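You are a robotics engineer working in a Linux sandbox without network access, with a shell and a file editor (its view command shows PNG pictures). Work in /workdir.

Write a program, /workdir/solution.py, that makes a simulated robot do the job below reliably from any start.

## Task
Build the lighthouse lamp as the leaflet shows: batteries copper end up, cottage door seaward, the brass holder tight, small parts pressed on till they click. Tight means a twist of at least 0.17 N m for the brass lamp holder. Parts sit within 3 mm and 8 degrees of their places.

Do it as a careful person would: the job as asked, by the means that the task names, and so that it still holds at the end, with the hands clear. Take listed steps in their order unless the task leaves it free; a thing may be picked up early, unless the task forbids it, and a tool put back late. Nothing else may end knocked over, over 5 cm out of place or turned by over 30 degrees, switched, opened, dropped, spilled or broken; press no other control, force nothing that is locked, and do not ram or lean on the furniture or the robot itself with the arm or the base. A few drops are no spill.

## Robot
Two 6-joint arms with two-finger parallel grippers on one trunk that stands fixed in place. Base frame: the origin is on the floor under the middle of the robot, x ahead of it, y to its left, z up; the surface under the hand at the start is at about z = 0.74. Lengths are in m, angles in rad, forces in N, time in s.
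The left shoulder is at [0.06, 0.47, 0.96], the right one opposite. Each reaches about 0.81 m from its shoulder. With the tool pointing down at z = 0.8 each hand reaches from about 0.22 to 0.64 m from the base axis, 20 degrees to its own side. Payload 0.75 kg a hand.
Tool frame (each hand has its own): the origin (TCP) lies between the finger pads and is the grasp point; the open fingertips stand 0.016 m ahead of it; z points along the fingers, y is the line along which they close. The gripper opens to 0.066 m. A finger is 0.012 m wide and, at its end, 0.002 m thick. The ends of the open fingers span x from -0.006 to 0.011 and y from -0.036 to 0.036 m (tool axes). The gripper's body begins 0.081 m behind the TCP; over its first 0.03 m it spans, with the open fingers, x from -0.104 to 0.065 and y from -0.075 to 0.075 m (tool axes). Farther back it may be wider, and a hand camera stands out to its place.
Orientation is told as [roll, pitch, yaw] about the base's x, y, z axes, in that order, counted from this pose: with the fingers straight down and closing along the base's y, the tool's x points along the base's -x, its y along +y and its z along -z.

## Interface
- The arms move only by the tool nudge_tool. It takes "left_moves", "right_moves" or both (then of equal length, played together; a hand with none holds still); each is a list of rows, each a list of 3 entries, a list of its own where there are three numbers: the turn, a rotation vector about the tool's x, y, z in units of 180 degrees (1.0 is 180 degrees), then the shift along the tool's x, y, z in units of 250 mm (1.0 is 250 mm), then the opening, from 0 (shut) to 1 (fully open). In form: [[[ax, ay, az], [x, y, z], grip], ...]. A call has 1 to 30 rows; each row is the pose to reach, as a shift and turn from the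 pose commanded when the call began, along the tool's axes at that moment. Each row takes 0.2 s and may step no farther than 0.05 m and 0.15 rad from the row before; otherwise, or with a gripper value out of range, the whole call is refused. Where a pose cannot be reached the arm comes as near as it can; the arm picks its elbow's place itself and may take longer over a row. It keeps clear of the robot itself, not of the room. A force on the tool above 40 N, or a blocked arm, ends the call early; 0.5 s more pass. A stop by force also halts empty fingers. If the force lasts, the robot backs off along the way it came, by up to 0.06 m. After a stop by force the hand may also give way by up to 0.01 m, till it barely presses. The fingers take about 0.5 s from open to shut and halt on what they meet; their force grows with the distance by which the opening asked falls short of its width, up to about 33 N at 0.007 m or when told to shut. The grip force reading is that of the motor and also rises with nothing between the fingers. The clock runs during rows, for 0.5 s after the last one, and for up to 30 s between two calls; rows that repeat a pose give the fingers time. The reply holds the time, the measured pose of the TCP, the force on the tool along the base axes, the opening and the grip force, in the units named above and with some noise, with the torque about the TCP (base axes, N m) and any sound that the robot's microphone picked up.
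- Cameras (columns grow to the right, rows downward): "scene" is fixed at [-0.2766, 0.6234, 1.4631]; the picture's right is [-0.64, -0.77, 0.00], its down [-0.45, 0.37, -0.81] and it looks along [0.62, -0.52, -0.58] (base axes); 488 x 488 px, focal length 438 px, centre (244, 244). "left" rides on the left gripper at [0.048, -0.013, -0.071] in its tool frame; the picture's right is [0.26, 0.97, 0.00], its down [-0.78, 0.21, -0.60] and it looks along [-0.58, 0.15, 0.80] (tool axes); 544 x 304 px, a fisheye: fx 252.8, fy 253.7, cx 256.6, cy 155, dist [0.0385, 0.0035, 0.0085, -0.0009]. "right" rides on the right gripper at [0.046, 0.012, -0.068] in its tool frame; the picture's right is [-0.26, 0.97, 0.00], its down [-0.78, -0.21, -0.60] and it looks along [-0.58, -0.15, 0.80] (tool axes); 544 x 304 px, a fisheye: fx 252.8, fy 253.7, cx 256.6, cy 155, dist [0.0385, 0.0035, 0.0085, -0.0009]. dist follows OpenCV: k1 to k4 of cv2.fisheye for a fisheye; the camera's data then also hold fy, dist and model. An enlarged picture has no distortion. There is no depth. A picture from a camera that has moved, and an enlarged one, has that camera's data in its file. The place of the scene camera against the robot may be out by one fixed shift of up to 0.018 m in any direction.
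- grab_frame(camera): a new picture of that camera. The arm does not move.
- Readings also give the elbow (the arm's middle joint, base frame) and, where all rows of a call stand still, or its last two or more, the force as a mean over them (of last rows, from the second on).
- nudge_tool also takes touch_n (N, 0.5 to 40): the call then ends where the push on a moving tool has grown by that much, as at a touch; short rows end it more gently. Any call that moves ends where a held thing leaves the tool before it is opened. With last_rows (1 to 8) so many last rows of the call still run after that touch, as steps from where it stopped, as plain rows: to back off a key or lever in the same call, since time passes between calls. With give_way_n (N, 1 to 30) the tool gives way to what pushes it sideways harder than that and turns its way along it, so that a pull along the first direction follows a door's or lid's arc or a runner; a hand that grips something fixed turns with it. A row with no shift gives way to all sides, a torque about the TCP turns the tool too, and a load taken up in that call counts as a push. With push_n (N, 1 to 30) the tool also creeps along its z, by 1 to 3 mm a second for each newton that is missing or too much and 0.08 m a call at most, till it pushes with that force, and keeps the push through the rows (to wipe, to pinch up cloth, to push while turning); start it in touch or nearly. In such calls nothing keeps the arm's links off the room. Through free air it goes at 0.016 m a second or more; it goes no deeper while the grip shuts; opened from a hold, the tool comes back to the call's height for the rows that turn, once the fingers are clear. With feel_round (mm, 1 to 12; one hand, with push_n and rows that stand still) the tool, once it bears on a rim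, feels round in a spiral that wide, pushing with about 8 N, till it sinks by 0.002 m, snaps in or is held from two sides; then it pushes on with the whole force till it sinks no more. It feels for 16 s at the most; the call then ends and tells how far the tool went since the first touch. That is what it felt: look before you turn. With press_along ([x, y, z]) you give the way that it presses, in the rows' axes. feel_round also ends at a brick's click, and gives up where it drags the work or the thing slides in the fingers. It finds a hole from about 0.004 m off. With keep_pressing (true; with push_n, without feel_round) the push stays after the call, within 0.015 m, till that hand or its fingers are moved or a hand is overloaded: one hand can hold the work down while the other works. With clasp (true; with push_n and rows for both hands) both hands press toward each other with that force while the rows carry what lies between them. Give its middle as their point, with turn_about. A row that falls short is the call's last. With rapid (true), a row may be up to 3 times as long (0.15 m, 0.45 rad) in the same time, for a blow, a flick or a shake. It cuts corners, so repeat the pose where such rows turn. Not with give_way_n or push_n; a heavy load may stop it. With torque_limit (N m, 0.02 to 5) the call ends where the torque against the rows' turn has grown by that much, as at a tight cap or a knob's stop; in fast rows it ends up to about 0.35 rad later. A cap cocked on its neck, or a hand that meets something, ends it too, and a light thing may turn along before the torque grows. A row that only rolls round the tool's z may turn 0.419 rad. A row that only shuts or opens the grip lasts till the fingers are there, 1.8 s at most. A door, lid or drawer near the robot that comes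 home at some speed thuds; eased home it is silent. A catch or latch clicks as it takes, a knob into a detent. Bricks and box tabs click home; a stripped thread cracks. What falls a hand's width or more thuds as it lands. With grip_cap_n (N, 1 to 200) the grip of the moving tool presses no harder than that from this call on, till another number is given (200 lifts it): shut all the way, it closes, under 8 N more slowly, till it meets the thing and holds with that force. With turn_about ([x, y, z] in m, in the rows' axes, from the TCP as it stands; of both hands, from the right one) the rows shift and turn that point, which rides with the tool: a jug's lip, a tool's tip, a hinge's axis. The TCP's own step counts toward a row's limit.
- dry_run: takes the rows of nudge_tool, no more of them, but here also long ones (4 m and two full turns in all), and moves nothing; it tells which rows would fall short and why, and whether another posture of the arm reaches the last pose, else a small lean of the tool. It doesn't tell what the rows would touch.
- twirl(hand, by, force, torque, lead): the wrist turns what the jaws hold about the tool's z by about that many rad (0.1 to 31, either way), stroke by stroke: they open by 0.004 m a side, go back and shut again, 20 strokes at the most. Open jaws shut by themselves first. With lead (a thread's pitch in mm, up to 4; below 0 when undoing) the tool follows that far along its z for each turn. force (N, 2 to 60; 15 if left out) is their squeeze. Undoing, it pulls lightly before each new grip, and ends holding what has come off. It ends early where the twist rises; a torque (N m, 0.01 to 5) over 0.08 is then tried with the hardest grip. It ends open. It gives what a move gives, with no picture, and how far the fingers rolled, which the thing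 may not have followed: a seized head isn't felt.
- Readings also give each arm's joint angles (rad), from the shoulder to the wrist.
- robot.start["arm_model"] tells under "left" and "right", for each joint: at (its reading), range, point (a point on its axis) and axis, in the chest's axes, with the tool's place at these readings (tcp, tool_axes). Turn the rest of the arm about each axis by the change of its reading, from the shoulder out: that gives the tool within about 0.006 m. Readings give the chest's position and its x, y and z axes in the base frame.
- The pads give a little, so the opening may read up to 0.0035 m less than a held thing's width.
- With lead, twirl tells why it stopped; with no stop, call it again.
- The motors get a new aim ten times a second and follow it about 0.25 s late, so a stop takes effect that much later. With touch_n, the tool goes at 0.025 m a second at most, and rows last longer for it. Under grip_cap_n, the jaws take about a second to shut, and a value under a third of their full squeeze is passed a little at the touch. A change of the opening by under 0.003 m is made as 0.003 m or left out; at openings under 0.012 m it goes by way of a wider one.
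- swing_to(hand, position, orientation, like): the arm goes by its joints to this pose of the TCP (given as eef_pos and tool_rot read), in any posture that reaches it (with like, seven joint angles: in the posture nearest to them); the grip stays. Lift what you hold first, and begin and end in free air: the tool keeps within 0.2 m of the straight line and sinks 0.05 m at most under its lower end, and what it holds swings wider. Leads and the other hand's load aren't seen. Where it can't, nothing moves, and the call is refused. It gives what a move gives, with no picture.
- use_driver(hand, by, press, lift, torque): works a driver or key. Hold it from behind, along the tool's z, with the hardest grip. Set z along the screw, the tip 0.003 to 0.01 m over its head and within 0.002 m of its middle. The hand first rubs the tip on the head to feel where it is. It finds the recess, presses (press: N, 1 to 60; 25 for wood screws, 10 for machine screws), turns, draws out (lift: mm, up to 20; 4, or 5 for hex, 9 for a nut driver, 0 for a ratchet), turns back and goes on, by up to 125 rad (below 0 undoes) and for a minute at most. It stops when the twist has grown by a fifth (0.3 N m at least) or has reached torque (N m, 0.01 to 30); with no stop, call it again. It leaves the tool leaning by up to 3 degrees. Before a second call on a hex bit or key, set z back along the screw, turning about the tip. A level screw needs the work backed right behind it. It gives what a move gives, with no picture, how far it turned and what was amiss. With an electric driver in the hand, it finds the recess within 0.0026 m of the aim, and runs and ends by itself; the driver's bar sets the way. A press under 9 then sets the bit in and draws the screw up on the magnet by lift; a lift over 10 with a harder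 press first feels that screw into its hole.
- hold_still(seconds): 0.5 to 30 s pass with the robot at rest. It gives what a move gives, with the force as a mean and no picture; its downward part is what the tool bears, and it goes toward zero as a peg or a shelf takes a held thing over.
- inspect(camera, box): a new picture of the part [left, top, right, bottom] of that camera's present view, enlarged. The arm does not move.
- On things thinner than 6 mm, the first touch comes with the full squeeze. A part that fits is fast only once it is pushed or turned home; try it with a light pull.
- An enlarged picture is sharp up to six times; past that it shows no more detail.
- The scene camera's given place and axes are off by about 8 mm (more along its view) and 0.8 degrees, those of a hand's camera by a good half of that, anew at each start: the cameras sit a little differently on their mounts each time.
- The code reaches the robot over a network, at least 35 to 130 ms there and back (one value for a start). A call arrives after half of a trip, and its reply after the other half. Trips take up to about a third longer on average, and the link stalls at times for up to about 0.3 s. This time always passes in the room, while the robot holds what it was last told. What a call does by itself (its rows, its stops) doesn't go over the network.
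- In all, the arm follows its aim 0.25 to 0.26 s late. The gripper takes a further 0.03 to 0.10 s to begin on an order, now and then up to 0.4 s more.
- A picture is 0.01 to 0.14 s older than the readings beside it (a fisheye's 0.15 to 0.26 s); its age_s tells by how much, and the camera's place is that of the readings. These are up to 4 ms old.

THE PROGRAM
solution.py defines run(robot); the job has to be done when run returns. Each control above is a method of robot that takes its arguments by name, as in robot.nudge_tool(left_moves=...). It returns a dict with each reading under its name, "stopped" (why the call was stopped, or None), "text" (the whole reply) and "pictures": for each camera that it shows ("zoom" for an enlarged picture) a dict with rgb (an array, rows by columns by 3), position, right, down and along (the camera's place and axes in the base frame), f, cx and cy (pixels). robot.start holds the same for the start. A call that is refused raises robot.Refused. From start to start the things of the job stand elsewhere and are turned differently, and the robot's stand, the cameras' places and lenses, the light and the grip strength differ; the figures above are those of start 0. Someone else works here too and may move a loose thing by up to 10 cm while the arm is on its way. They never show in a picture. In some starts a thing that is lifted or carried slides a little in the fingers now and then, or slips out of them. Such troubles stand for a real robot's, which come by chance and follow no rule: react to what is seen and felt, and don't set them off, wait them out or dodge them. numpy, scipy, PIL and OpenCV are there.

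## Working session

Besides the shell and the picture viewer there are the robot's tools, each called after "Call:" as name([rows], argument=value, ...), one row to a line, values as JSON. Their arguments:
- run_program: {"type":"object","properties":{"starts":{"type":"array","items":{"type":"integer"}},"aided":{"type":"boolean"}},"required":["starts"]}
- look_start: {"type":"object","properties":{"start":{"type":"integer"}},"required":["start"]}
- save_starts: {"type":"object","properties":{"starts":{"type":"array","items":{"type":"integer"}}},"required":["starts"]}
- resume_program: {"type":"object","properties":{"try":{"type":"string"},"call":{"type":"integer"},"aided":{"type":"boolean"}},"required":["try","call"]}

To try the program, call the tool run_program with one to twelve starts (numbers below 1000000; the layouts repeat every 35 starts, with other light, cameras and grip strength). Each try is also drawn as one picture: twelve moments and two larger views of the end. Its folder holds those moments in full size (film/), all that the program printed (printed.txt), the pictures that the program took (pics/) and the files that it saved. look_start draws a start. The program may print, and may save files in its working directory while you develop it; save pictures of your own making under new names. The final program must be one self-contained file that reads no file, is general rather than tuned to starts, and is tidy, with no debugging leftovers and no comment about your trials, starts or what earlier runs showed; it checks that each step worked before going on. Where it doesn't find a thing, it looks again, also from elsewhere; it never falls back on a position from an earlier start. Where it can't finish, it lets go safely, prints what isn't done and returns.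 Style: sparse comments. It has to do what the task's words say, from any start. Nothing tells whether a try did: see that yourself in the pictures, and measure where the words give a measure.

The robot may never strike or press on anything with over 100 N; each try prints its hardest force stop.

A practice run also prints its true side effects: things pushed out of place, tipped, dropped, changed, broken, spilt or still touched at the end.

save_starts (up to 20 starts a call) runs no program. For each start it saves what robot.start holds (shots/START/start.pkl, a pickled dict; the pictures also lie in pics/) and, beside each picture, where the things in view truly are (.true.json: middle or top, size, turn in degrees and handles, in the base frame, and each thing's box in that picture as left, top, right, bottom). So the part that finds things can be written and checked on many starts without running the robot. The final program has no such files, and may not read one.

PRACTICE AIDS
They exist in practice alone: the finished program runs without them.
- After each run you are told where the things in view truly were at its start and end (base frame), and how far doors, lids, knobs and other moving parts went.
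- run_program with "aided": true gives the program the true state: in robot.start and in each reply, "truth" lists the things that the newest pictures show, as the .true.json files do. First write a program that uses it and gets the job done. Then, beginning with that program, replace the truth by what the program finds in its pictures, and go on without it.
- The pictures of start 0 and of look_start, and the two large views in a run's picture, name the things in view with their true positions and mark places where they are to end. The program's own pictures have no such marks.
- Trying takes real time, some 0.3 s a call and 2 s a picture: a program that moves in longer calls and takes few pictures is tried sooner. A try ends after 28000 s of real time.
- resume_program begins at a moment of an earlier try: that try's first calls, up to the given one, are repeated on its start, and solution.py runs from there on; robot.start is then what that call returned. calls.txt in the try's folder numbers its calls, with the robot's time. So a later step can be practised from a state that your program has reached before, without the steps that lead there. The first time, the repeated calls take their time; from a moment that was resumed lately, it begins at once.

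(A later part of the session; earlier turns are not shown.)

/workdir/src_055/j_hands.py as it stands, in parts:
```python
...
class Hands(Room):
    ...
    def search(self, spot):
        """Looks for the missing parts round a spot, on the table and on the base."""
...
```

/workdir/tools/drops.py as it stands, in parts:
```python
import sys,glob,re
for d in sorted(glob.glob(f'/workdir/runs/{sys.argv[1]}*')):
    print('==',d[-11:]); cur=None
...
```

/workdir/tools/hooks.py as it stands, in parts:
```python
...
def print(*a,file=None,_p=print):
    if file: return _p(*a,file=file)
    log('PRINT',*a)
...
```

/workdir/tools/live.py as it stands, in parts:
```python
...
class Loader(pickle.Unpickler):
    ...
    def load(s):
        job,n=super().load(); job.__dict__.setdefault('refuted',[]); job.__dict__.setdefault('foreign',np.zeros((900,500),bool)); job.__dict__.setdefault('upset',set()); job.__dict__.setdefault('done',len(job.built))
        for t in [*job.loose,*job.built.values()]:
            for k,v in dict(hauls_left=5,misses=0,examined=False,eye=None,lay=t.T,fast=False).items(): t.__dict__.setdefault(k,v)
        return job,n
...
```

```bash
cd /workdir && sed -n '175,262p' runs/056_start65/calls.txt | cut -c1-260; cat tools/hooks.py
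```

```text
175 350.2 s inspect
176 355.0 s nudge_tool
177 355.1 s inspect
178 355.2 s inspect
179 356.7 s nudge_tool
180 356.8 s inspect
181 358.6 s nudge_tool
182 360.1 s nudge_tool
183 363.9 s nudge_tool
184 365.7 s nudge_tool
185 367.3 s nudge_tool
186 368.9 s nudge_tool
187 370.5 s nudge_tool
188 370.6 s inspect
189 371.6 s nudge_tool
190 371.7 s inspect
191 373.3 s nudge_tool
192 381.0 s nudge_tool
193 381.1 s inspect
194 383.0 s nudge_tool
195 384.8 s nudge_tool
196 386.2 s nudge_tool
197 387.6 s nudge_tool
198 389.0 s nudge_tool
199 390.4 s nudge_tool
200 391.8 s nudge_tool
201 393.1 s nudge_tool
202 394.4 s swing_to
203 395.6 s nudge_tool
204 397.7 s nudge_tool
205 403.4 s nudge_tool
206 403.4 s inspect
207 405.2 s nudge_tool
208 405.3 s inspect
209 411.0 s nudge_tool
210 411.1 s inspect
211 413.0 s nudge_tool
212 414.8 s nudge_tool
213 416.2 s nudge_tool
214 417.6 s nudge_tool
215 419.1 s nudge_tool
216 420.4 s nudge_tool
217 421.6 s nudge_tool
218 422.4 s swing_to
219 423.6 s nudge_tool
220 425.6 s nudge_tool
221 431.3 s nudge_tool
222 431.4 s inspect
223 433.1 s nudge_tool
224 433.2 s inspect
225 439.0 s nudge_tool
226 439.1 s inspect
227 441.0 s nudge_tool
228 442.8 s nudge_tool
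229 444.2 s nudge_tool
230 445.6 s nudge_tool
231 447.0 s nudge_tool
232 448.4 s nudge_tool
233 449.4 s nudge_tool
234 450.3 s swing_to
235 451.3 s nudge_tool
236 453.3 s nudge_tool
237 459.0 s nudge_tool
238 459.1 s inspect
239 460.8 s nudge_tool
240 461.0 s inspect
241 466.8 s nudge_tool
242 466.9 s inspect
243 468.7 s nudge_tool
244 470.6 s nudge_tool
245 472.0 s nudge_tool
246 473.4 s nudge_tool
247 474.8 s nudge_tool
248 476.5 s nudge_tool
249 477.3 s swing_to
250 478.6 s nudge_tool
251 480.6 s nudge_tool
252 486.3 s nudge_tool
253 486.4 s inspect
254 488.1 s nudge_tool
255 488.2 s inspect
256 494.0 s nudge_tool
257 494.1 s inspect
258 495.9 s nudge_tool
259 497.8 s nudge_tool
260 499.2 s nudge_tool
261 500.6 s nudge_tool
262 502.0 s nudge_tool
def _dev(A,B,R=np.eye(3)):
    g=gap(A,B); return f"{mm(R.T@g[:3])} {np.degrees(R.T@g[3:]).round(1).tolist()}"
def _lean(T): return round(math.degrees(math.atan2(-T[2,0],-T[2,2])))
_plan=plan
def plan(arms,heights,thing,*a,**k):
    t=time.time(); r=_plan(arms,heights,thing,*a,**k)
    log('PLAN',thing.kind.name,mm(thing.middle,0),round(math.degrees(thing.tilt)),*(('NONE',) if r is None else (r[0].hand,'lean',_lean(r[1]),'halt',None if r[2] is None else (mm(r[2].T[:2,3],0),round(math.degrees(angle(r[2].T[:3,2],UP)))))),f'{time.time()-t:.1f}s'); return r
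_rough=rough_grip
def rough_grip(arms,heights,thing):
    t=time.time(); r=_rough(arms,heights,thing)
    log('HAUL',thing.kind.name,mm(thing.middle,0),round(math.degrees(thing.tilt)),r and (r[0].hand,'lean',_lean(r[1]),'closing',(r[1][:3,1]@thing.T[:3,:3]).round(2),'at',mm(apply(inv(thing.T)@r[1],[.004,0,.0161]),0),r[2]),f'{time.time()-t:.1f}s'); return r
Arm.force=property(lambda s:np.array(s.reply.get(s.hand + "_mean force", s.reply[s.hand + "_force"])))
watch(Hands,'unload',before=lambda s,a,*x:log('  UNLOAD',a.held.kind.name,'w',mm(a.width)))
def _refit(r,pre,s,v,th): log('  refit',th.kind.name,round(th.quality,2),_dev(r,pre),'up',r[2,:3].round(2))
watch(Hands,'confirm',_refit,lambda s,v,th:(keep(v,'refit '+th.kind.name,[(th.mesh,th.T)]),th.T)[1])
import collections
FITS=collections.deque(maxlen=14)
watch(Fit,'__init__',lambda r,pre,f,*a,**k:FITS.append(f))
def _hold(v,pre,s,a):
    f=next((f for f in FITS if f.T is a.held.T),FITS[-1]); log('  hold',round(f.score,2),f.count,'w',mm(a.width),_dev(a.hold@pose(a.held.kind.grip),pre@pose(a.held.kind.grip)),'at',mm(apply(a.hold,a.held.kind.grip)),'lean',_lean(v.tool)); keep(v,'hold '+a.held.kind.name,[(a.held.mesh,f.T)],prior=v.tool@pre,base=s.base)
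watch(Hands,'check_hold',_hold,lambda s,a:a.hold)
def _line(r,pre,a,T,*x,**k):
    if a.held: log('    line z',mm(T[2,3]-TABLE),'err',_dev(a.tool@a.hold,T@a.hold),a.force.round().tolist())
watch(Arm,'line',_line)
watch(Arm,'press',lambda r,pre,a,T,f,*x,**k:log('    press',f,*mm(x),'z',mm(T[2,3]-TABLE),'err',_dev(a.tool,T),a.force.round().tolist(),'w',mm(a.width)))
_locate=Builder.locate
def _loc(s,v,seat):
    th=s.built[seat]; goal=s.goal(seat)
    try: _locate(s,v,seat)
    finally:
        f=FITS[-1]; log('  SEATED',seat.kind.name,round(f.score,2),_dev(f.T,alike(th.kind,goal,f.T)),s.sounds); keep(v,'seated '+th.kind.name,[(th.mesh,f.T)],base=s.base)
Builder.locate=_loc
def _track(r,pre,s,v,*a): log('  base',round(r.score,2),r.count,_dev(r.T,pre)); a[0]>.002 and keep(v,'site',[(BASE,s.base)]+[(t.mesh,t.T) for t in s.built.values()],base=s.base)
watch(Builder,'track_base',_track,lambda s,*a:s.base)
watch(Builder,'enter',lambda r,pre,s,a,seat,tool,k:log('  ENTER',k,r,_dev(a.tool@a.hold,tool@a.hold),a.force.round().tolist()))
watch(Builder,'push_home',lambda r,pre,s,a,seat,tool:log('  HOME',r,mm(a.held.T[2,3]-s.goal(seat)[2,3]),a.sounds))
watch(Arm,'sink',lambda r,pre,a,T,rad:log('    sink z',mm(T[2,3]-TABLE),'err',_dev(a.tool@a.hold,T@a.hold),a.force.round().tolist()))
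watch(Hands,'seek',lambda r,pre,s,k:pre and log('  SOUGHT',[(t.kind.name,mm(t.middle,0),round(math.degrees(t.tilt)),round(t.quality,2)) for t in s.loose if t.kind in pre],'missing',[k.name for k in s.missing()]),lambda s,k:s.missing())
def print(*a,file=None,_p=print):
    if file: return _p(*a,file=file)
    log('PRINT',*a)
def _stock(s,views):
    for k,v in enumerate(views): keep(v,f'survey{k:02d}',base=s.base)
watch(Room,'take_stock',before=_stock)
watch(Builder,'stance_over',lambda r,pre,s,th,*a:log('  OVER',r[0].hand,r[1][2,:3].round(2)))

watch(Builder,'twist',lambda r,pre,s,a,*x:log('  TWIST',np.round(r,2),'w',mm(a.width),a.reply[a.hand+'_finger_force'],a.sounds))
watch(Builder,'stroke_on',lambda r,pre,s,th:log('  STROKE',r[0].hand,_lean(r[1]),round(math.degrees(r[2]))))

def _surveyed(r,pre,job):
    log('base',mm(job.base[:2,3]),yaw_of(job.base),[mm(a.offsets) for a in job.arms])
    log('FOUND',len(job.loose),' '.join(f"{th.kind.name}:{th.quality:.2f}" for th in job.loose),[(MESHES[id(m)],mm(T[:2,3],0),round(yaw_of(T),2)) for m,T in job.fixed])
    cv2.imwrite('map.png',np.dstack([np.clip((job.heights().map-TABLE)*3000,0,255)]*2+[job.bare*90]).astype(np.uint8).transpose(1,0,2)[::-1,::-1])
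    checkpoint(job)
watch(Room,'survey',_surveyed)
watch(Builder,'advance',lambda r,pre,job:checkpoint(job,SEATS[job.done-1].kind.name))
SLIP=float(open('/workdir/tools/slip.txt').read()); _rng=np.random.default_rng(); _move=Room.move
def _slipmove(s,arm,goal):
    if not(arm.held and arm.opening and _rng.random()<SLIP) or getattr(arm.held,'tossed',0): return _move(s,arm,goal)
    k=int(_rng.integers(2,8)); call=arm.call; o=arm.opening; arm.held.tossed=1
    def loose(name,**kw):
        key=arm.hand+'_moves'
        if name!='nudge_tool' or len(kw[key])<k+6: return call(name,**kw)
        kw[key]=[[a,b,g if i<k else min(1,g+.3)] for i,(a,b,g) in enumerate(kw[key][:k+3])]; call(name,**kw); del arm.call
        call(name,**{key:[[[0,0,0],[0,0,0],o/OPEN]]*3}); arm.lose_command(); log('TOSSED',arm.held.kind.name,'row',k,mm(arm.tool[:3,3],0)); raise Trouble('tossed')
    arm.call=loose
    try: _move(s,arm,goal)
    finally: arm.__dict__.pop('call',None)
if SLIP: Room.move=_slipmove
_tight=tight_grip
def tight_grip(arms,heights,thing):
    t=time.time(); r=_tight(arms,heights,thing)
    log('TIGHT',thing.kind.name,mm(thing.middle,0),round(math.degrees(thing.tilt)),r and (r[0].hand,'lean',_lean(r[1]),'closing',(r[1][:3,1]@thing.T[:3,:3]).round(2),'at',mm(apply(inv(thing.T)@r[1],[.004,0,.0161]),0),r[2]),f'{time.time()-t:.1f}s'); return r
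watch(Arm,'settle',lambda r,pre,a,T:log('    settled after',REC[0].n-pre,mm((a.tool-T)[:3,3])),lambda a,T:REC[0].n)
```

```bash
cd /workdir && grep -n -v "^$" runs/056_start59/calls.txt | grep -i "stop\|swing_to\|reach\|heard" | cut -c1-260 | head -40; ls runs/056_start59/pics | wc -l; ls runs/056_start59/pics | tail -3; ls runs/056_start59/film
```

```text
1:1 1.3 s swing_to
2:2 2.1 s swing_to
375:375 697.7 s swing_to
479:479 918.9 s swing_to
842
997_zoom.png
999_zoom.json
999_zoom.png
00_0s.png
01_51s.png
02_88s.png
03_204s.png
04_290s.png
05_450s.png
06_619s.png
07_893s.png
08_1058s.png
09_1320s.png
10_1541s.png
11_1862s.png
```

```bash
cd /workdir && ls runs/056_start65/pics | grep png | awk '{printf "%s ",$0}' | cut -c1-1500; echo; cat runs/056_start65/pics/$(ls runs/056_start65/pics | grep json | tail -1); grep -c inspect runs/056_start65/calls.txt; cat tools/show.py tools/off.py
```

```text
000_left.png 000_right.png 000_scene.png 006_zoom.png 009_zoom.png 011_zoom.png 013_zoom.png 016_zoom.png 018_zoom.png 020_zoom.png 023_zoom.png 025_zoom.png 027_zoom.png 030_zoom.png 032_zoom.png 034_zoom.png 037_zoom.png 040_zoom.png 042_zoom.png 046_zoom.png 049_zoom.png 051_zoom.png 053_zoom.png 056_zoom.png 058_zoom.png 060_zoom.png 063_zoom.png 065_zoom.png 067_zoom.png 070_zoom.png 072_zoom.png 074_zoom.png 077_zoom.png 080_zoom.png 082_zoom.png 086_zoom.png 088_zoom.png 091_zoom.png 093_zoom.png 096_zoom.png 098_zoom.png 101_zoom.png 105_zoom.png 107_zoom.png 110_zoom.png 112_zoom.png 114_zoom.png 117_zoom.png 119_zoom.png 124_zoom.png 138_zoom.png 141_zoom.png 154_zoom.png 157_zoom.png 159_zoom.png 161_zoom.png 171_zoom.png 173_zoom.png 180_zoom.png 182_zoom.png 197_zoom.png 200_zoom.png 206_zoom.png 208_zoom.png 209_zoom.png 211_zoom.png 220_zoom.png 222_zoom.png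 226_zoom.png 240_zoom.png 242_zoom.png 244_zoom.png 257_zoom.png 259_zoom.png 261_zoom.png 274_zoom.png 276_zoom.png 278_zoom.png 290_zoom.png 292_zoom.png 294_zoom.png 306_zoom.png 308_zoom.png 310_zoom.png 322_zoom.png 324_zoom.png 326_zoom.png 337_zoom.png 339_zoom.png 341_zoom.png 353_zoom.png 355_zoom.png 357_zoom.png 368_zoom.png 370_zoom.png 372_zoom.png 382_zoom.png 384_zoom.png 387_zoom.png 397_zoom.png 399_zoom.png 401_zoom.png 

{"position": [0.3186, -0.4029, 0.8794], "right": [0.9799, -0.1715, -0.1025], "down": [-0.1659, -0.9843, 0.0604], "along": [-0.1112, -0.0422, -0.993], "f": 719.6, "cx": 279.4, "cy": 528.9, "age_s": 0.222}99
"""show.py run pattern... : montage of kept views with their outlines"""
import sys; sys.path.insert(0,'/workdir/tools')
from dev import *
def mesh_of(n): return KINDS[n].mesh if n in KINDS else globals()[n]
def load_view(f):
    p=pickle.load(open(f,'rb')); v=View(dict(rgb=cv2.imdecode(p['png'],1),f=p['f'],cx=p['c'][0]+.5,cy=p['c'][1]+.5),p['T'])
    v.__dict__.update({k:p[k] for k in p if k not in('png','c','blockers')}); v.blockers=[(finger_mesh(v.width),v.tool)]+[(mesh_of(n),T) for n,T in p['blockers']]
    v.arm=Dummy(None); v.arm.wood=p['wood']; v.name=f.split('/')[-1][:-4]; return v
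def files(run,*pats): return sorted({f for p in pats for f in glob.glob(f'/workdir/runs/{run}*/views/*{p}*')})
if __name__=='__main__':
    fs=files(*sys.argv[1:]); ims=[]; cols=2 if len(fs)<=4 else 3 if len(fs)<=6 else 4 if len(fs)<=12 else 6; size=min(544,1500//cols)
    for f in fs[:30]:
        v=load_view(f); im=draw(v,[(mesh_of(n),T) for n,T in v.things],1); k=size/max(im.shape); im=cv2.resize(im,None,fx=k,fy=k,interpolation=cv2.INTER_AREA)
        cv2.putText(im,v.name,(3,12),0,.42,(0,255,0),1); ims.append(im)
    mont(ims,'/workdir/v/g.png',cols)
import sys; sys.path.insert(0,'/workdir/tools')
from live import *
import live, builtins
print=builtins.print
REC[0]=Rec.__new__(Rec); REC[0].n=0; LOG[0]=open('/dev/null','w')
def ckpt(run,k=-1):
    fs=sorted(glob.glob(f'/workdir/runs/{run}*/ck/*.pkl'),key=lambda f:float(os.path.basename(f).split('_')[0]))
    return Loader(open(fs[k],'rb')).load()[0]
def why(job,th,H=None,most=8):
    kind=th.kind; holds=holds_of(kind); H=H or job.heights(th); rows=[]
    for k,arm in enumerate(job.arms):
        tools=(spins_of(kind,th.T)@inv(holds)[:,None]).reshape(-1,4,4); tools=tools[tools[:,2,2]<-0.2]
        q=arm.inverse(np.stack([tools,tools@BACK_OFF,shifted(tools,UP*0.025)])); room=arm.room(q).min(0); ok=room>-0.1
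        if not ok.any(): continue
        tools,q,room=tools[ok],q[:,ok],room[ok]
        f=H.round_hand(arm,q[0],finger_points(gape(kind))); b=H.round_arm(arm,q[:2]).min(0)
        bad=np.maximum(.02-room,0)*.1+np.maximum(.001-f,0)+np.maximum(.004-b,0)
        rows+=[(bad[i],arm.hand,live._lean(tools[i]),round(math.degrees(math.atan2(tools[i][1,2],tools[i][0,2]))),round(float(room[i]),2),round(float(f[i])*1e3,1),round(float(b[i])*1e3,1),q[:,i].round(2).tolist()) for i in range(len(tools))]
    for r in sorted(rows)[:most]: print('    ',r[1:])
def topview(job,name,th=None):
    im=np.dstack([np.clip((job.heights().map-TABLE)*3000,0,255)]*2+[job.bare*90]).astype(np.uint8)
    for t in job.loose: cv2.circle(im,tuple(int(v) for v in cell(t.middle)),3,(0,0,255) if t is th else (0,200,0),-1)
    return np.ascontiguousarray(im.transpose(1,0,2)[::-1,::-1][50:420,80:820])
class Stub: pass
def loadv(f):
    p=pickle.load(open(f,'rb')); v=View(dict(rgb=cv2.imdecode(p['png'],1),f=p['f'],cx=p['c'][0]+.5,cy=p['c'][1]+.5),p['T'])
    v.blockers=[(finger_mesh(p['width']),p['tool'])]+[((KINDS[n].mesh if n in KINDS else globals()[n]),T) for n,T in p['blockers']]
    v.arm=Stub(); v.arm.wood=p['wood']; v.tool=p['tool']; return v,p
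def confirm_off(v,kind,T,upset=True):
    h=Hands.__new__(Hands); th=Thing(kind,T); h.loose=[th]; h.refuted=[]; h.upset={kind} if upset else set(); Hands.confirm.__wrapped__(h,v,th); return th
```

```bash
cd /workdir && cat > tools/pics.py <<'E'
"""pics.py RUN n n n... : montage of the program's pictures"""
import sys,glob,cv2,numpy as np,json
run=glob.glob(f'/workdir/runs/{sys.argv[1]}*')[0]; ims=[]; ns=sys.argv[2:]
cols=2 if len(ns)<=4 else 3 if len(ns)<=6 else 4 if len(ns)<=12 else 6; size=min(500,1400//cols)
for n in ns:
    im=cv2.imread(f'{run}/pics/{int(n):03d}_zoom.png'); k=size/max(im.shape); im=cv2.resize(im,None,fx=k,fy=k,interpolation=cv2.INTER_AREA)
    c=np.zeros((size,size,3),np.uint8); c[:im.shape[0],:im.shape[1]]=im; cv2.putText(c,n,(3,14),0,.5,(0,255,0),1); ims.append(c)
    print(n,json.load(open(f'{run}/pics/{int(n):03d}_zoom.json'))['position'])
while len(ims)%cols: ims.append(0*ims[0])
cv2.imwrite('/workdir/v/g.png',np.vstack([np.hstack(ims[i:i+cols]) for i in range(0,len(ims),cols)]))
E
python3 tools/pics.py 056_start65 157 159 161 171 173 180 182 220 222 226 240 244
```

```text
157 [0.5092, -0.1608, 0.8805]
159 [0.3852, -0.1239, 0.9999]
161 [0.5288, -0.1868, 0.8622]
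171 [0.5288, -0.1744, 0.8336]
173 [0.3246, -0.3064, 0.8407]
180 [0.3261, -0.296, 0.8702]
182 [0.3189, -0.4091, 0.8775]
220 [0.441, -0.1077, 0.863]
222 [0.4409, -0.1078, 0.863]
226 [0.3201, -0.3965, 0.8796]
240 [0.3661, -0.157, 0.9792]
244 [0.3191, -0.3981, 0.8797]
```

View /workdir/v/g.png

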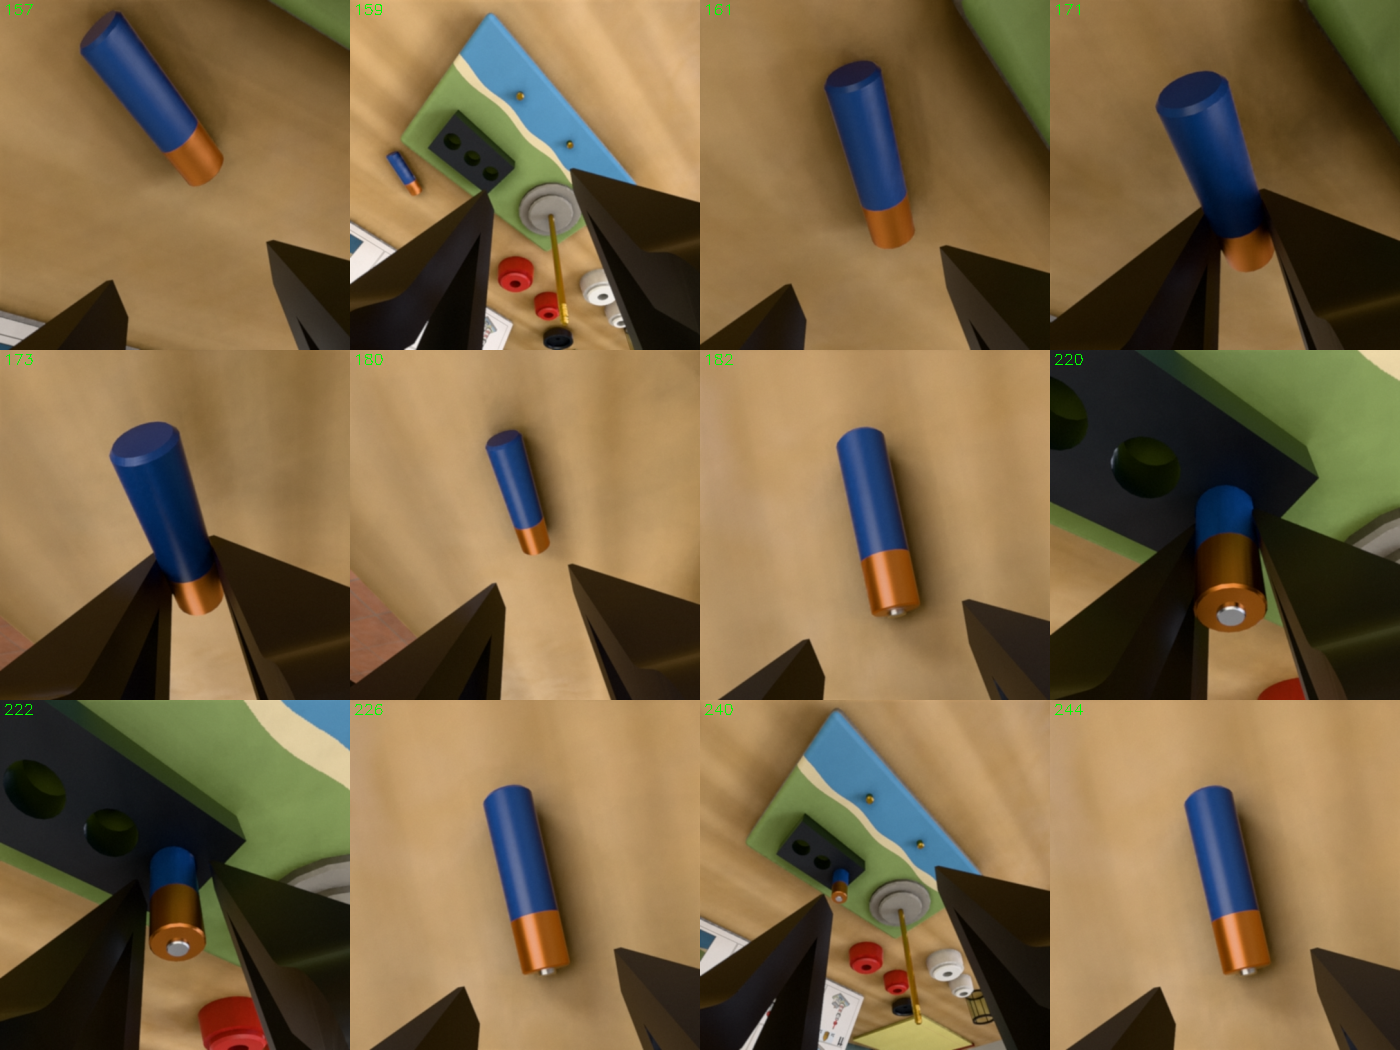

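```bash
cd /workdir && python3 tools/pics.py 056_start65 119 124 138 141 154 197 200 206 208 209 211 242; sed -n '95,175p' runs/056_start65/calls.txt | awk '{printf "%s:%s:%s ",$1,$2,substr($4,1,4)}'
```

```text
119 [0.4532, -0.0026, 1.0406]
124 [0.5314, -0.1279, 0.8395]
138 [0.38, -0.2211, 0.8485]
141 [0.5319, -0.1816, 0.8436]
154 [0.3735, -0.6355, 0.8482]
197 [0.3667, -0.1568, 0.9789]
200 [0.5228, -0.4015, 0.8911]
206 [0.5184, -0.3952, 0.8668]
208 [0.4403, -0.1072, 0.8957]
209 [0.4404, -0.1072, 0.8957]
211 [0.4445, -0.1091, 0.8924]
242 [0.4232, -0.1482, 0.9309]
95:160.3:nudg 96:160.4:insp 97:163.0:nudg 98:163.1:insp 99:199.2:nudg 100:200.2:nudg 101:205.8:nudg 102:205.9:insp 103:208.0:nudg 104:210.0:nudg 105:212.6:nudg 106:214.6:nudg 107:222.6:nudg 108:223.4:nudg 109:225.4:nudg 110:227.4:nudg 111:228.7:nudg 112:230.7:nudg 113:232.2:nudg 114:232.4:insp 115:239.6:nudg 116:239.7:insp 117:241.8:nudg 118:243.7:nudg 119:245.1:nudg 120:249.7:nudg 121:251.5:nudg 122:257.3:nudg 123:259.3:nudg 124:261.3:nudg 125:262.5:nudg 126:264.5:nudg 127:266.1:nudg 128:266.2:insp 129:272.5:nudg 130:272.6:insp 131:275.2:nudg 132:275.3:insp 133:279.9:nudg 134:280.0:insp 135:282.2:nudg 136:284.0:nudg 137:285.4:nudg 138:286.8:nudg 139:288.3:nudg 140:290.7:nudg 141:291.7:nudg 142:293.5:nudg 143:293.6:insp 144:301.0:nudg 145:301.1:insp 146:303.1:nudg 147:305.1:nudg 148:306.3:nudg 149:308.3:nudg 150:309.9:nudg 151:310.0:insp 152:313.2:nudg 153:313.3:insp 154:315.2:nudg 155:317.1:nudg 156:318.5:nudg 157:319.9:nudg 158:321.3:nudg 159:322.7:nudg 160:324.1:nudg 161:325.5:nudg 162:326.9:nudg 163:327.7:swin 164:328.9:nudg 165:330.9:nudg 166:336.8:nudg 167:336.9:insp 168:340.5:nudg 169:340.6:insp 170:342.5:nudg 171:344.3:nudg 172:347.1:nudg 173:348.1:nudg 174:350.1:nudg 175:350.2:insp 
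```

View /workdir/v/g.png

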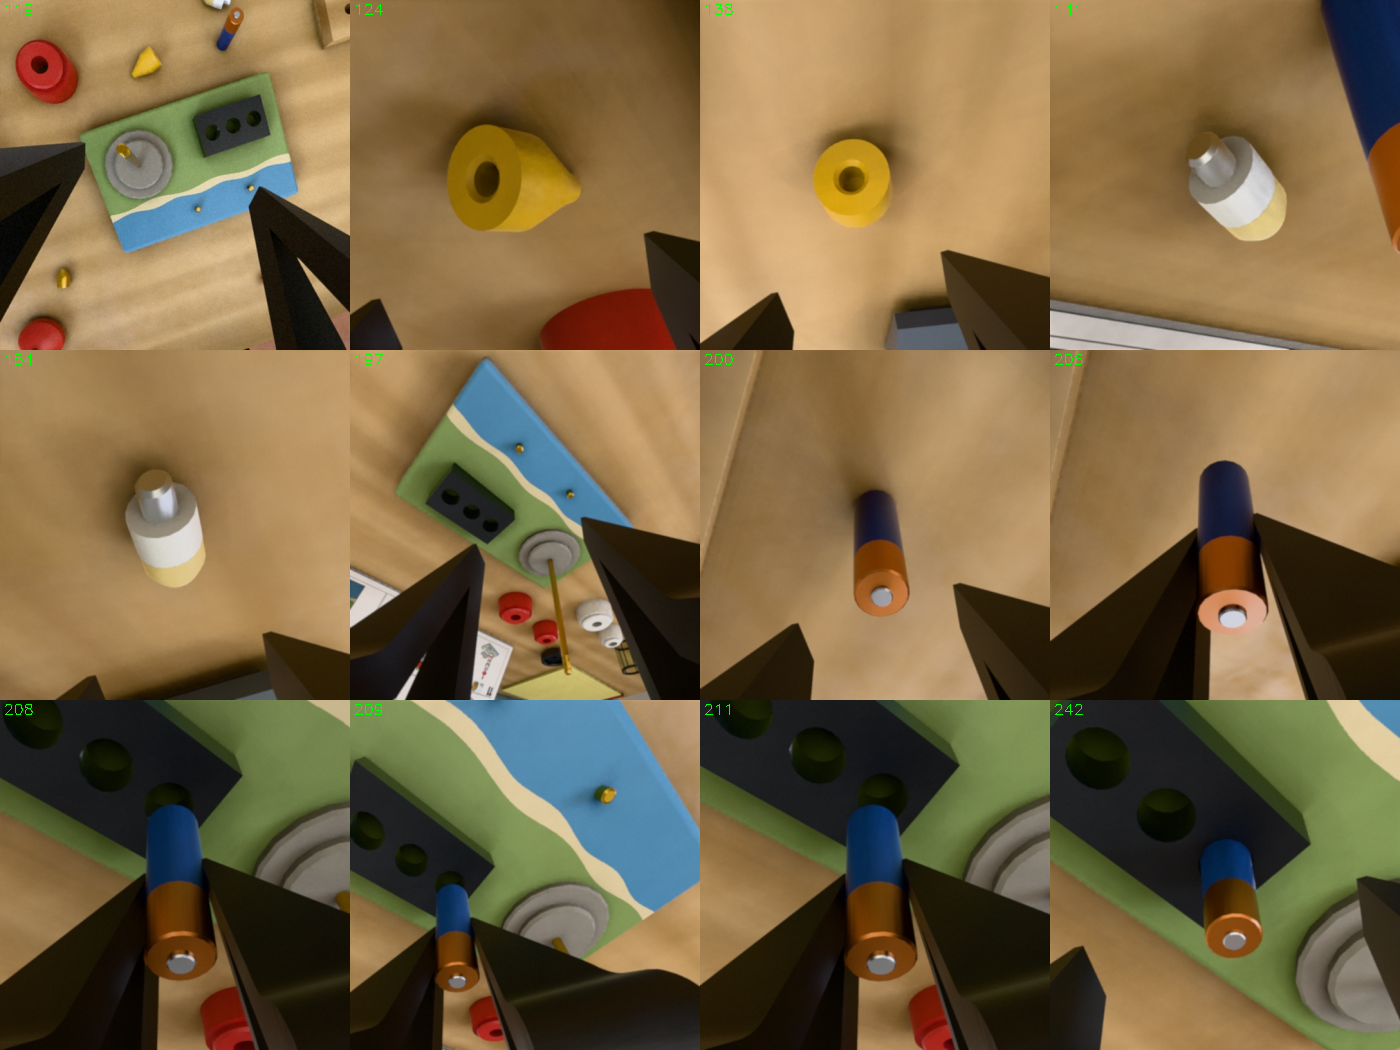

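```bash
cd /workdir && cp solution.py /tmp/solution_056.py && cat > solution.py <<'E'
def run(robot):
    print(robot.start['text'][:1500])
    r=robot.grab_frame(camera='right'); r=robot.grab_frame(camera='scene')
E
```

```text
(no output)
```

Call:
resume_program(try="056_start65", call=200)

```text
start 65: the program ran to its end; ended at 392 s after 2 calls; force stops 1, the hardest at 41 N; side effects: none; picture: runs/057_start65/film.png
truly, at the start (base frame, m): tower ring middle [0.524, 0.173, 0.754], turned -121.0 degrees; tower ring middle [0.594, 0.062, 0.754], turned 55.0 degrees; tower ring middle [0.408, 0.385, 0.754], turned -87.0 degrees; tower ring middle [0.612, 0.152, 0.754], turned -55.0 degrees; tower ring middle [0.543, 0.253, 0.754], turned -89.0 degrees; night light battery middle [0.5, -0.509, 0.765], turned 36.0 degrees; night light battery middle [0.49, -0.35, 0.765], turned -103.0 degrees; night light battery middle [0.573, -0.123, 0.765], turned -36.0 degrees; lighthouse gallery middle [0.667, 0.241, 0.749], turned -73.0 degrees; lantern glass middle [0.552, 0.327, 0.767], turned -154.0 degrees; lantern dome middle [0.325, 0.183, 0.759], turned 171.0 degrees; toy cottage middle [0.717, -0.371, 0.769], turned -92.0 degrees; cottage roof middle [0.444, -0.441, 0.758], turned 174.0 degrees; brass lamp holder middle [0.385, 0.246, 0.751], turned 7.0 degrees; night light bulb middle [0.614, -0.127, 0.748], turned 57.0 degrees; brass finial middle [0.387, 0.133, 0.747], turned -21.0 degrees
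truly, at the end (base frame, m): tower ring middle [0.524, 0.173, 0.754], turned -121.0 degrees; tower ring middle [0.594, 0.062, 0.754], turned 55.0 degrees; tower ring middle [0.408, 0.385, 0.754], turned -87.0 degrees; tower ring middle [0.612, 0.152, 0.754], turned -55.0 degrees; tower ring middle [0.543, 0.253, 0.754], turned -89.0 degrees; night light battery middle [0.5, -0.509, 0.765], turned 36.0 degrees; night light battery middle [0.483, -0.075, 0.787], turned 176.0 degrees; night light battery middle [0.311, -0.361, 0.747], turned 180.0 degrees; lighthouse gallery middle [0.667, 0.241, 0.749], turned -73.0 degrees; lantern glass middle [0.552, 0.327, 0.767], turned -154.0 degrees; lantern dome middle [0.325, 0.183, 0.759], turned 171.0 degrees; toy cottage middle [0.717, -0.371, 0.769], turned -92.0 degrees; cottage roof middle [0.444, -0.441, 0.758], turned 174.0 degrees; brass lamp holder middle [0.385, 0.246, 0.751], turned 7.0 degrees; brass finial middle [0.387, 0.133, 0.747], turned -21.0 degrees; toy buoy middle [0.391, -0.332, 0.748], turned -47.0 degrees
time: 391.8
left_eef_pos: [0.2541, 0.5982, 1.0521]
left_tool_rot: [0.005, -0.03, 0.042]
left_force: [-0.3, 0.6, 0.4]
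left_mean force: [0.21, -0.11, -0.13]
left_wrist_torque: [0.02, 0.01, 0.03]
left_gripper_width: 0.0659
left_finger_force: 0.0
left_joint angles: [-0.593, -0.436, 0.0, 2.025, 0.012, 1.525, -0.553]
left_elbow: [-0.0002, 0.4288, 1.257]
right_eef_pos: [0.3087, -0.3814, 0.7537]
right_tool_rot: [0.04, 0.55, -1.503]
right_force: [-13.5, -12.3, 33.2]
right_mean force: [-12.79, -11.95, 31.66]
right_wrist_torque: [0.07, 0.18, 0.2]
right_gripper_width: 0.0336
right_finger_force: 4.6
right_joint angles: [-0.065, 0.396, 0.0, 2.484, 1.126, 0.62, 0.398]
right_elbow: [0.23, -0.4809, 1.2141]
right joints allow a turn about the tool's z of: [2.618, -3.491]
chest position: [-0.0006, -0.0001, 0.9598]
chest axes: [[1.0, 0.0, 0.0006], [0.0, 1.0, -0.0001], [-0.0006, 0.0001, 1.0]]
stops so far: 1, the hardest at 41 N
```

```bash
cd /workdir && python3 - <<'E'
import glob,os
ins=[l.split() for l in open('runs/056_start59/calls.txt') if 'inspect' in l]
ps=sorted(int(os.path.basename(f).split('_')[0]) for f in glob.glob('runs/056_start59/pics/*_zoom.png'))
print(len(ins),len(ps))
print([(a[0],p) for a,p in zip(ins,ps) if 360<int(a[0])<520])
E
sed -n '365,382p;465,490p' runs/056_start59/calls.txt | awk '{printf "%s:%s:%s ",$1,$2,substr($4,1,4)}'
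```

```text
418 418
[('361', 404), ('363', 406), ('366', 409), ('373', 417), ('377', 421), ('379', 423), ('381', 425), ('384', 428), ('391', 436), ('401', 446), ('403', 449), ('409', 455), ('418', 464), ('420', 466), ('427', 474), ('437', 484), ('439', 486), ('446', 494), ('448', 496), ('449', 497), ('452', 500), ('458', 506), ('460', 508), ('465', 514), ('472', 521), ('475', 524), ('476', 525), ('484', 533), ('486', 535), ('488', 537), ('490', 539), ('492', 542), ('494', 544), ('496', 546), ('498', 548), ('500', 550), ('502', 552), ('504', 554), ('506', 556), ('508', 558), ('510', 560), ('512', 562), ('514', 564), ('516', 566), ('518', 568)]
365:683.4:nudg 366:683.5:insp 367:685.5:nudg 368:687.3:nudg 369:688.8:nudg 370:690.6:nudg 371:691.6:nudg 372:693.7:nudg 373:693.8:insp 374:696.8:nudg 375:697.7:swin 376:703.1:nudg 377:703.2:insp 378:706.8:nudg 379:707.0:insp 380:710.1:nudg 381:710.2:insp 382:719.1:nudg 465:892.7:insp 466:894.6:nudg 467:896.7:nudg 468:898.1:nudg 469:900.3:nudg 470:901.4:nudg 471:903.2:nudg 472:903.3:insp 473:910.9:nudg 474:913.7:nudg 475:913.8:insp 476:914.0:insp 477:915.6:nudg 478:918.1:nudg 479:918.9:swin 480:920.1:nudg 481:921.1:nudg 482:923.1:nudg 483:925.2:nudg 484:925.3:insp 485:927.3:nudg 486:927.4:insp 487:930.4:nudg 488:930.5:insp 489:936.7:nudg 490:936.8:insp 
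```

```bash
cd /workdir && python3 tools/pics.py 056_start59 409 417 421 423 425 514 521 524 525 533 535 537
```

```text
409 [0.4524, -0.3591, 0.8162]
417 [0.4463, -0.3912, 0.8054]
421 [0.2625, -0.0108, 0.9844]
423 [0.4616, -0.2333, 0.9897]
425 [0.4865, -0.3366, 0.9417]
514 [0.3589, 0.2411, 0.8264]
521 [0.3659, 0.2683, 0.813]
524 [0.4784, 0.1271, 0.9671]
525 [0.4784, 0.1271, 0.9671]
533 [0.4963, 0.1249, 0.9789]
535 [0.4861, 0.1109, 0.9562]
537 [0.4436, 0.1812, 0.9261]
```

View /workdir/v/g.png

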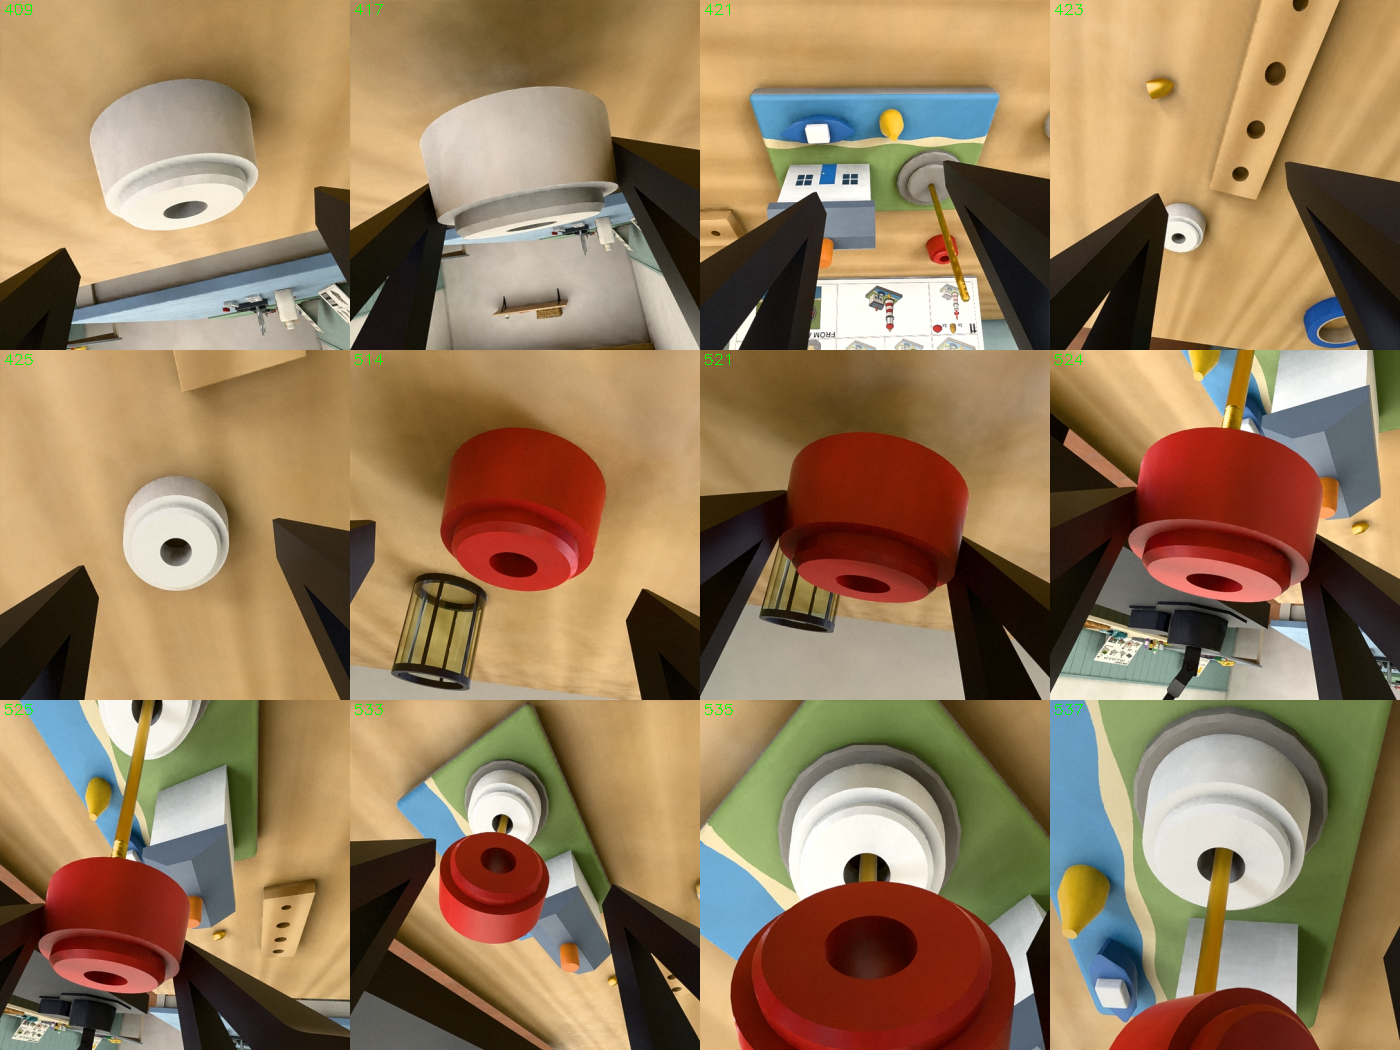

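Call:
resume_program(try="056_start59", call=478)

```text
start 59: the program ran to its end; ended at 918 s after 2 calls; force stops 0; side effects: none; picture: runs/058_start59/film.png
truly, at the start (base frame, m): tower ring middle [0.556, -0.001, 0.754], turned -87.0 degrees; tower ring middle [0.382, 0.35, 0.754], turned -118.0 degrees; tower ring middle [0.372, 0.195, 0.754], turned 83.0 degrees; tower ring middle [0.57, 0.101, 0.754], turned -93.0 degrees; tower ring middle [0.266, 0.2, 0.754], turned -72.0 degrees; night light battery middle [0.646, -0.279, 0.765], turned 14.0 degrees; night light battery middle [0.356, -0.215, 0.765], turned -171.0 degrees; night light battery middle [0.516, -0.129, 0.765], turned 18.0 degrees; lighthouse gallery middle [0.283, 0.313, 0.749], turned 61.0 degrees; lantern glass middle [0.435, 0.435, 0.767], turned -156.0 degrees; lantern dome middle [0.56, 0.225, 0.759], turned -166.0 degrees; toy cottage middle [0.272, -0.136, 0.769], turned 178.0 degrees; cottage roof middle [0.328, -0.403, 0.758], turned -66.0 degrees; brass lamp holder middle [0.238, 0.142, 0.751], turned 134.0 degrees; night light bulb middle [0.569, -0.138, 0.748], turned 93.0 degrees; brass finial middle [0.424, -0.283, 0.747], turned 28.0 degrees
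truly, at the end (base frame, m): tower ring middle [0.428, 0.056, 0.782], turned 166.0 degrees; tower ring middle [0.439, 0.063, 0.88], turned 36.0 degrees; tower ring middle [0.372, 0.195, 0.754], turned 83.0 degrees; tower ring middle [0.57, 0.101, 0.754], turned -93.0 degrees; tower ring middle [0.266, 0.2, 0.754], turned -72.0 degrees; night light battery middle [0.433, -0.047, 0.787], turned -51.0 degrees; lighthouse gallery middle [0.283, 0.313, 0.749], turned 61.0 degrees; lantern glass middle [0.435, 0.435, 0.767], turned -156.0 degrees; lantern dome middle [0.56, 0.225, 0.759], turned -166.0 degrees; toy cottage middle [0.433, -0.047, 0.791], turned -90.0 degrees; cottage roof middle [0.432, -0.047, 0.832], turned -90.0 degrees; brass lamp holder middle [0.238, 0.142, 0.751], turned 134.0 degrees; night light bulb middle [0.569, -0.138, 0.748], turned 93.0 degrees; brass finial middle [0.424, -0.283, 0.747], turned 28.0 degrees; toy buoy middle [0.364, 0.012, 0.777], turned -162.0 degrees; chimney pot middle [0.432, -0.047, 0.853], turned -175.0 degrees
time: 918.1
left_eef_pos: [0.4377, 0.0609, 0.8409]
left_tool_rot: [0.002, -0.687, -2.274]
left_force: [1.0, -1.0, 2.2]
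left_wrist_torque: [0.09, 0.07, -0.06]
left_gripper_width: 0.0406
left_finger_force: 0.1
left_joint angles: [0.597, 0.909, 0.0, 1.011, 0.7, 1.367, -1.874]
left_elbow: [0.2859, 0.3162, 1.097]
right_eef_pos: [0.2442, -0.5982, 1.0476]
right_tool_rot: [-0.016, 0.019, 0.053]
right_force: [1.7, -0.3, -1.0]
right_wrist_torque: [-0.02, -0.02, -0.02]
right_gripper_width: 0.0659
right_finger_force: 0.1
right_joint angles: [-0.588, -0.442, 0.0, 2.044, -0.024, 1.546, -0.639]
right_elbow: [-0.0021, -0.429, 1.257]
left joints allow a turn about the tool's z of: [1.047, -4.887]
chest position: [0.0002, 0.0001, 0.96]
chest axes: [[1.0, 0.0, 0.0], [0.0, 1.0, 0.0], [0.0, 0.0, 1.0]]
stopped in row 10 (left hand): the held thing left the tool; the commanded pose is now the measured one
```

```bash
cd /workdir && cat > solution.py <<'E'
import numpy as np
def run(robot):
    print(robot.start['text'][:420])
    def show(r):
        for t in r.get('truth',[]):
            if 'ring' in str(t) and '0.75' not in str(t)[:120]: print(str(t)[:330])
    r=robot.grab_frame(camera='left'); show(r)
    r=robot.inspect(camera='left',box=[120,0,400,280])
E
```

```text
(no output)
```

Call:
resume_program(try="056_start59", call=477, aided=true)

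```text
start 59: the program ran to its end; ended at 916 s after 2 calls; force stops 0; side effects: light ring2 is still touched; picture: runs/059_start59/film.png
truly, at the start (base frame, m): tower ring middle [0.556, -0.001, 0.754], turned -87.0 degrees; tower ring middle [0.382, 0.35, 0.754], turned -118.0 degrees; tower ring middle [0.372, 0.195, 0.754], turned 83.0 degrees; tower ring middle [0.57, 0.101, 0.754], turned -93.0 degrees; tower ring middle [0.266, 0.2, 0.754], turned -72.0 degrees; night light battery middle [0.646, -0.279, 0.765], turned 14.0 degrees; night light battery middle [0.356, -0.215, 0.765], turned -171.0 degrees; night light battery middle [0.516, -0.129, 0.765], turned 18.0 degrees; lighthouse gallery middle [0.283, 0.313, 0.749], turned 61.0 degrees; lantern glass middle [0.435, 0.435, 0.767], turned -156.0 degrees; lantern dome middle [0.56, 0.225, 0.759], turned -166.0 degrees; toy cottage middle [0.272, -0.136, 0.769], turned 178.0 degrees; cottage roof middle [0.328, -0.403, 0.758], turned -66.0 degrees; brass lamp holder middle [0.238, 0.142, 0.751], turned 134.0 degrees; night light bulb middle [0.569, -0.138, 0.748], turned 93.0 degrees; brass finial middle [0.424, -0.283, 0.747], turned 28.0 degrees
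truly, at the end (base frame, m): tower ring middle [0.428, 0.056, 0.782], turned 166.0 degrees; tower ring middle [0.432, 0.054, 0.923], turned 42.0 degrees; tower ring middle [0.372, 0.195, 0.754], turned 83.0 degrees; tower ring middle [0.57, 0.101, 0.754], turned -93.0 degrees; tower ring middle [0.266, 0.2, 0.754], turned -72.0 degrees; lighthouse gallery middle [0.283, 0.313, 0.749], turned 61.0 degrees; lantern dome middle [0.56, 0.225, 0.759], turned -166.0 degrees; toy cottage middle [0.433, -0.047, 0.791], turned -90.0 degrees; cottage roof middle [0.432, -0.047, 0.832], turned -90.0 degrees; brass lamp holder middle [0.238, 0.142, 0.751], turned 134.0 degrees; night light bulb middle [0.569, -0.138, 0.748], turned 93.0 degrees; brass finial middle [0.424, -0.283, 0.747], turned 28.0 degrees; toy buoy middle [0.364, 0.012, 0.777], turned -162.0 degrees; chimney pot middle [0.432, -0.047, 0.853], turned -175.0 degrees; toy boat middle [0.367, -0.05, 0.773], turned 91.0 degrees; lighthouse base middle [0.41, 0.0, 0.82], turned -90.0 degrees
time: 915.6
left_eef_pos: [0.4374, 0.0602, 0.9384]
left_tool_rot: [0.004, -0.679, -2.281]
left_force: [5.1, -4.1, 0.3]
left_mean force: [6.08, -4.02, -0.33]
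left_wrist_torque: [0.06, -0.03, 0.02]
left_gripper_width: 0.0512
left_finger_force: 31.3
left_joint angles: [0.6, 0.805, 0.0, 0.869, 0.674, 1.555, -1.723]
left_elbow: [0.2722, 0.324, 1.1249]
right_eef_pos: [0.2441, -0.5983, 1.0478]
right_tool_rot: [-0.015, 0.019
{'name': 'tower ring', 'centre': [0.428, 0.056, 0.782], 'size': [0.059, 0.059, 0.028], 'yaw': 166.0, 'tilt': 0, 'foot_top_z': [0.768, 0.796]}
{'name': 'tower ring', 'centre': [0.432, 0.054, 0.923], 'size': [0.055, 0.055, 0.028], 'yaw': 42.0, 'tilt': 1, 'foot_top_z': [0.909, 0.938]}
```

```bash
cd /workdir && python3 - <<'E'
import glob,re,numpy as np,collections
F=[];S=[];E=[]
for f in glob.glob('runs/05[5]_*/log.txt')+glob.glob('runs/04[67]_*/log.txt'):
    L=open(f).read().split('\n')
    for i,l in enumerate(L):
        m=re.search(r'line z ([\d.-]+) err (\[.*?\]) (\[.*?\]) (\[.*?\])',l)
        if m and i>0 and 'settled' in L[i-1]: F.append(eval(m[4]))
        m=re.search(r'settled after (\d+) (\[.*\])',l)
        if m: S.append(int(m[1])); E.append(eval(m[2]))
F=np.array(F); print(len(F),np.percentile(F[:,2],[0,1,10,50,90,99,100]))
print(sorted(collections.Counter(S).items())); E=np.array(E); print(np.percentile(E[:,2],[0,1,10,50,90,99,100]))
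A=[]
for f in glob.glob('runs/05[5]_*/log.txt')+glob.glob('runs/04[67]_*/log.txt'):
    L=open(f).read().split('\n')
    for i,l in enumerate(L[:-3]):
        m=re.search(r'line z ([\d.-]+) err (\[.*?\]) (\[.*?\]) (\[.*?\])',l)
        if m and 165<float(m[1])<200 and ' base ' in L[i-1] and 'line z' in L[i+1]: A.append(eval(m[2])+eval(m[4]))
A=np.array(A); print(len(A),np.percentile(np.hypot(A[:,0],A[:,1]),[10,50,90,99,100]), np.percentile(A[:,5],[0,1,10,50,90,99,100]))
E
grep -h -B3 -A3 "settled after [6-9]" runs/055_*/log.txt | cut -c1-170 | head -70
```

```text
209 [-4. -3. -3. -3. -2. -2. -2.]
[(0, 109), (1, 90), (2, 44), (3, 31), (4, 12), (5, 14), (6, 2)]
[-2.    -1.599 -0.9    0.     0.99   1.6    2.   ]
165 [0.4472136  1.00498756 1.8973666  3.03485883 3.49857114] [-1.   -1.    0.    1.    1.    1.36  2.  ]
436 CHECKPOINT 10 ring 55 t 766.5
436 PLAN ring 51 [708.0, 327.0, 754.0] 0 left lean 30 halt None 0.2s
438   refit ring 51 0.89 [-0.2, -0.7, 1.6] [-0.6, 0.0, -0.0] up [ 0. -0.  1.]
446     settled after 6 [-0.3, 1.4, -0.2]
449     line z 51.6 err [-4.8, 1.1, -5.8] [0.2, 1.3, -0.3] [1.0, -0.0, -3.0]
450   hold 0.92 546 w 46.2 [-0.3, 0.6, -0.2] [-0.1, 0.0, -0.2] at [2.3, 0.6, 13.7] lean 29
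452   hold 0.93 547 w 46.2 [0.1, 0.0, 0.0] [0.0, 0.0, 0.1] at [2.3, 0.6, 13.7] lean 30
--
141 CHECKPOINT 1 battery t 280.1
141 PLAN battery [290.0, -69.0, 765.0] 0 left lean 8 halt None 0.3s
146   refit battery 0.86 [-0.5, 1.4, -0.8] [0.4, 0.2, 0.0] up [-0.  0.  1.]
154     settled after 6 [0.7, -0.1, -0.8]
157     line z 62.7 err [0.5, -1.0, -0.3] [-0.2, -0.2, -0.0] [0.0, -1.0, -3.0]
158   hold 0.88 343 w 12.6 [-1.1, 1.0, -0.1] [-0.1, 0.1, -1.1] at [2.0, 1.0, 2.0] lean 8
160   hold 0.89 350 w 12.6 [-0.1, 0.0, 0.1] [0.1, 0.2, 0.4] at [2.0, 1.0, 2.1] lean 8
```

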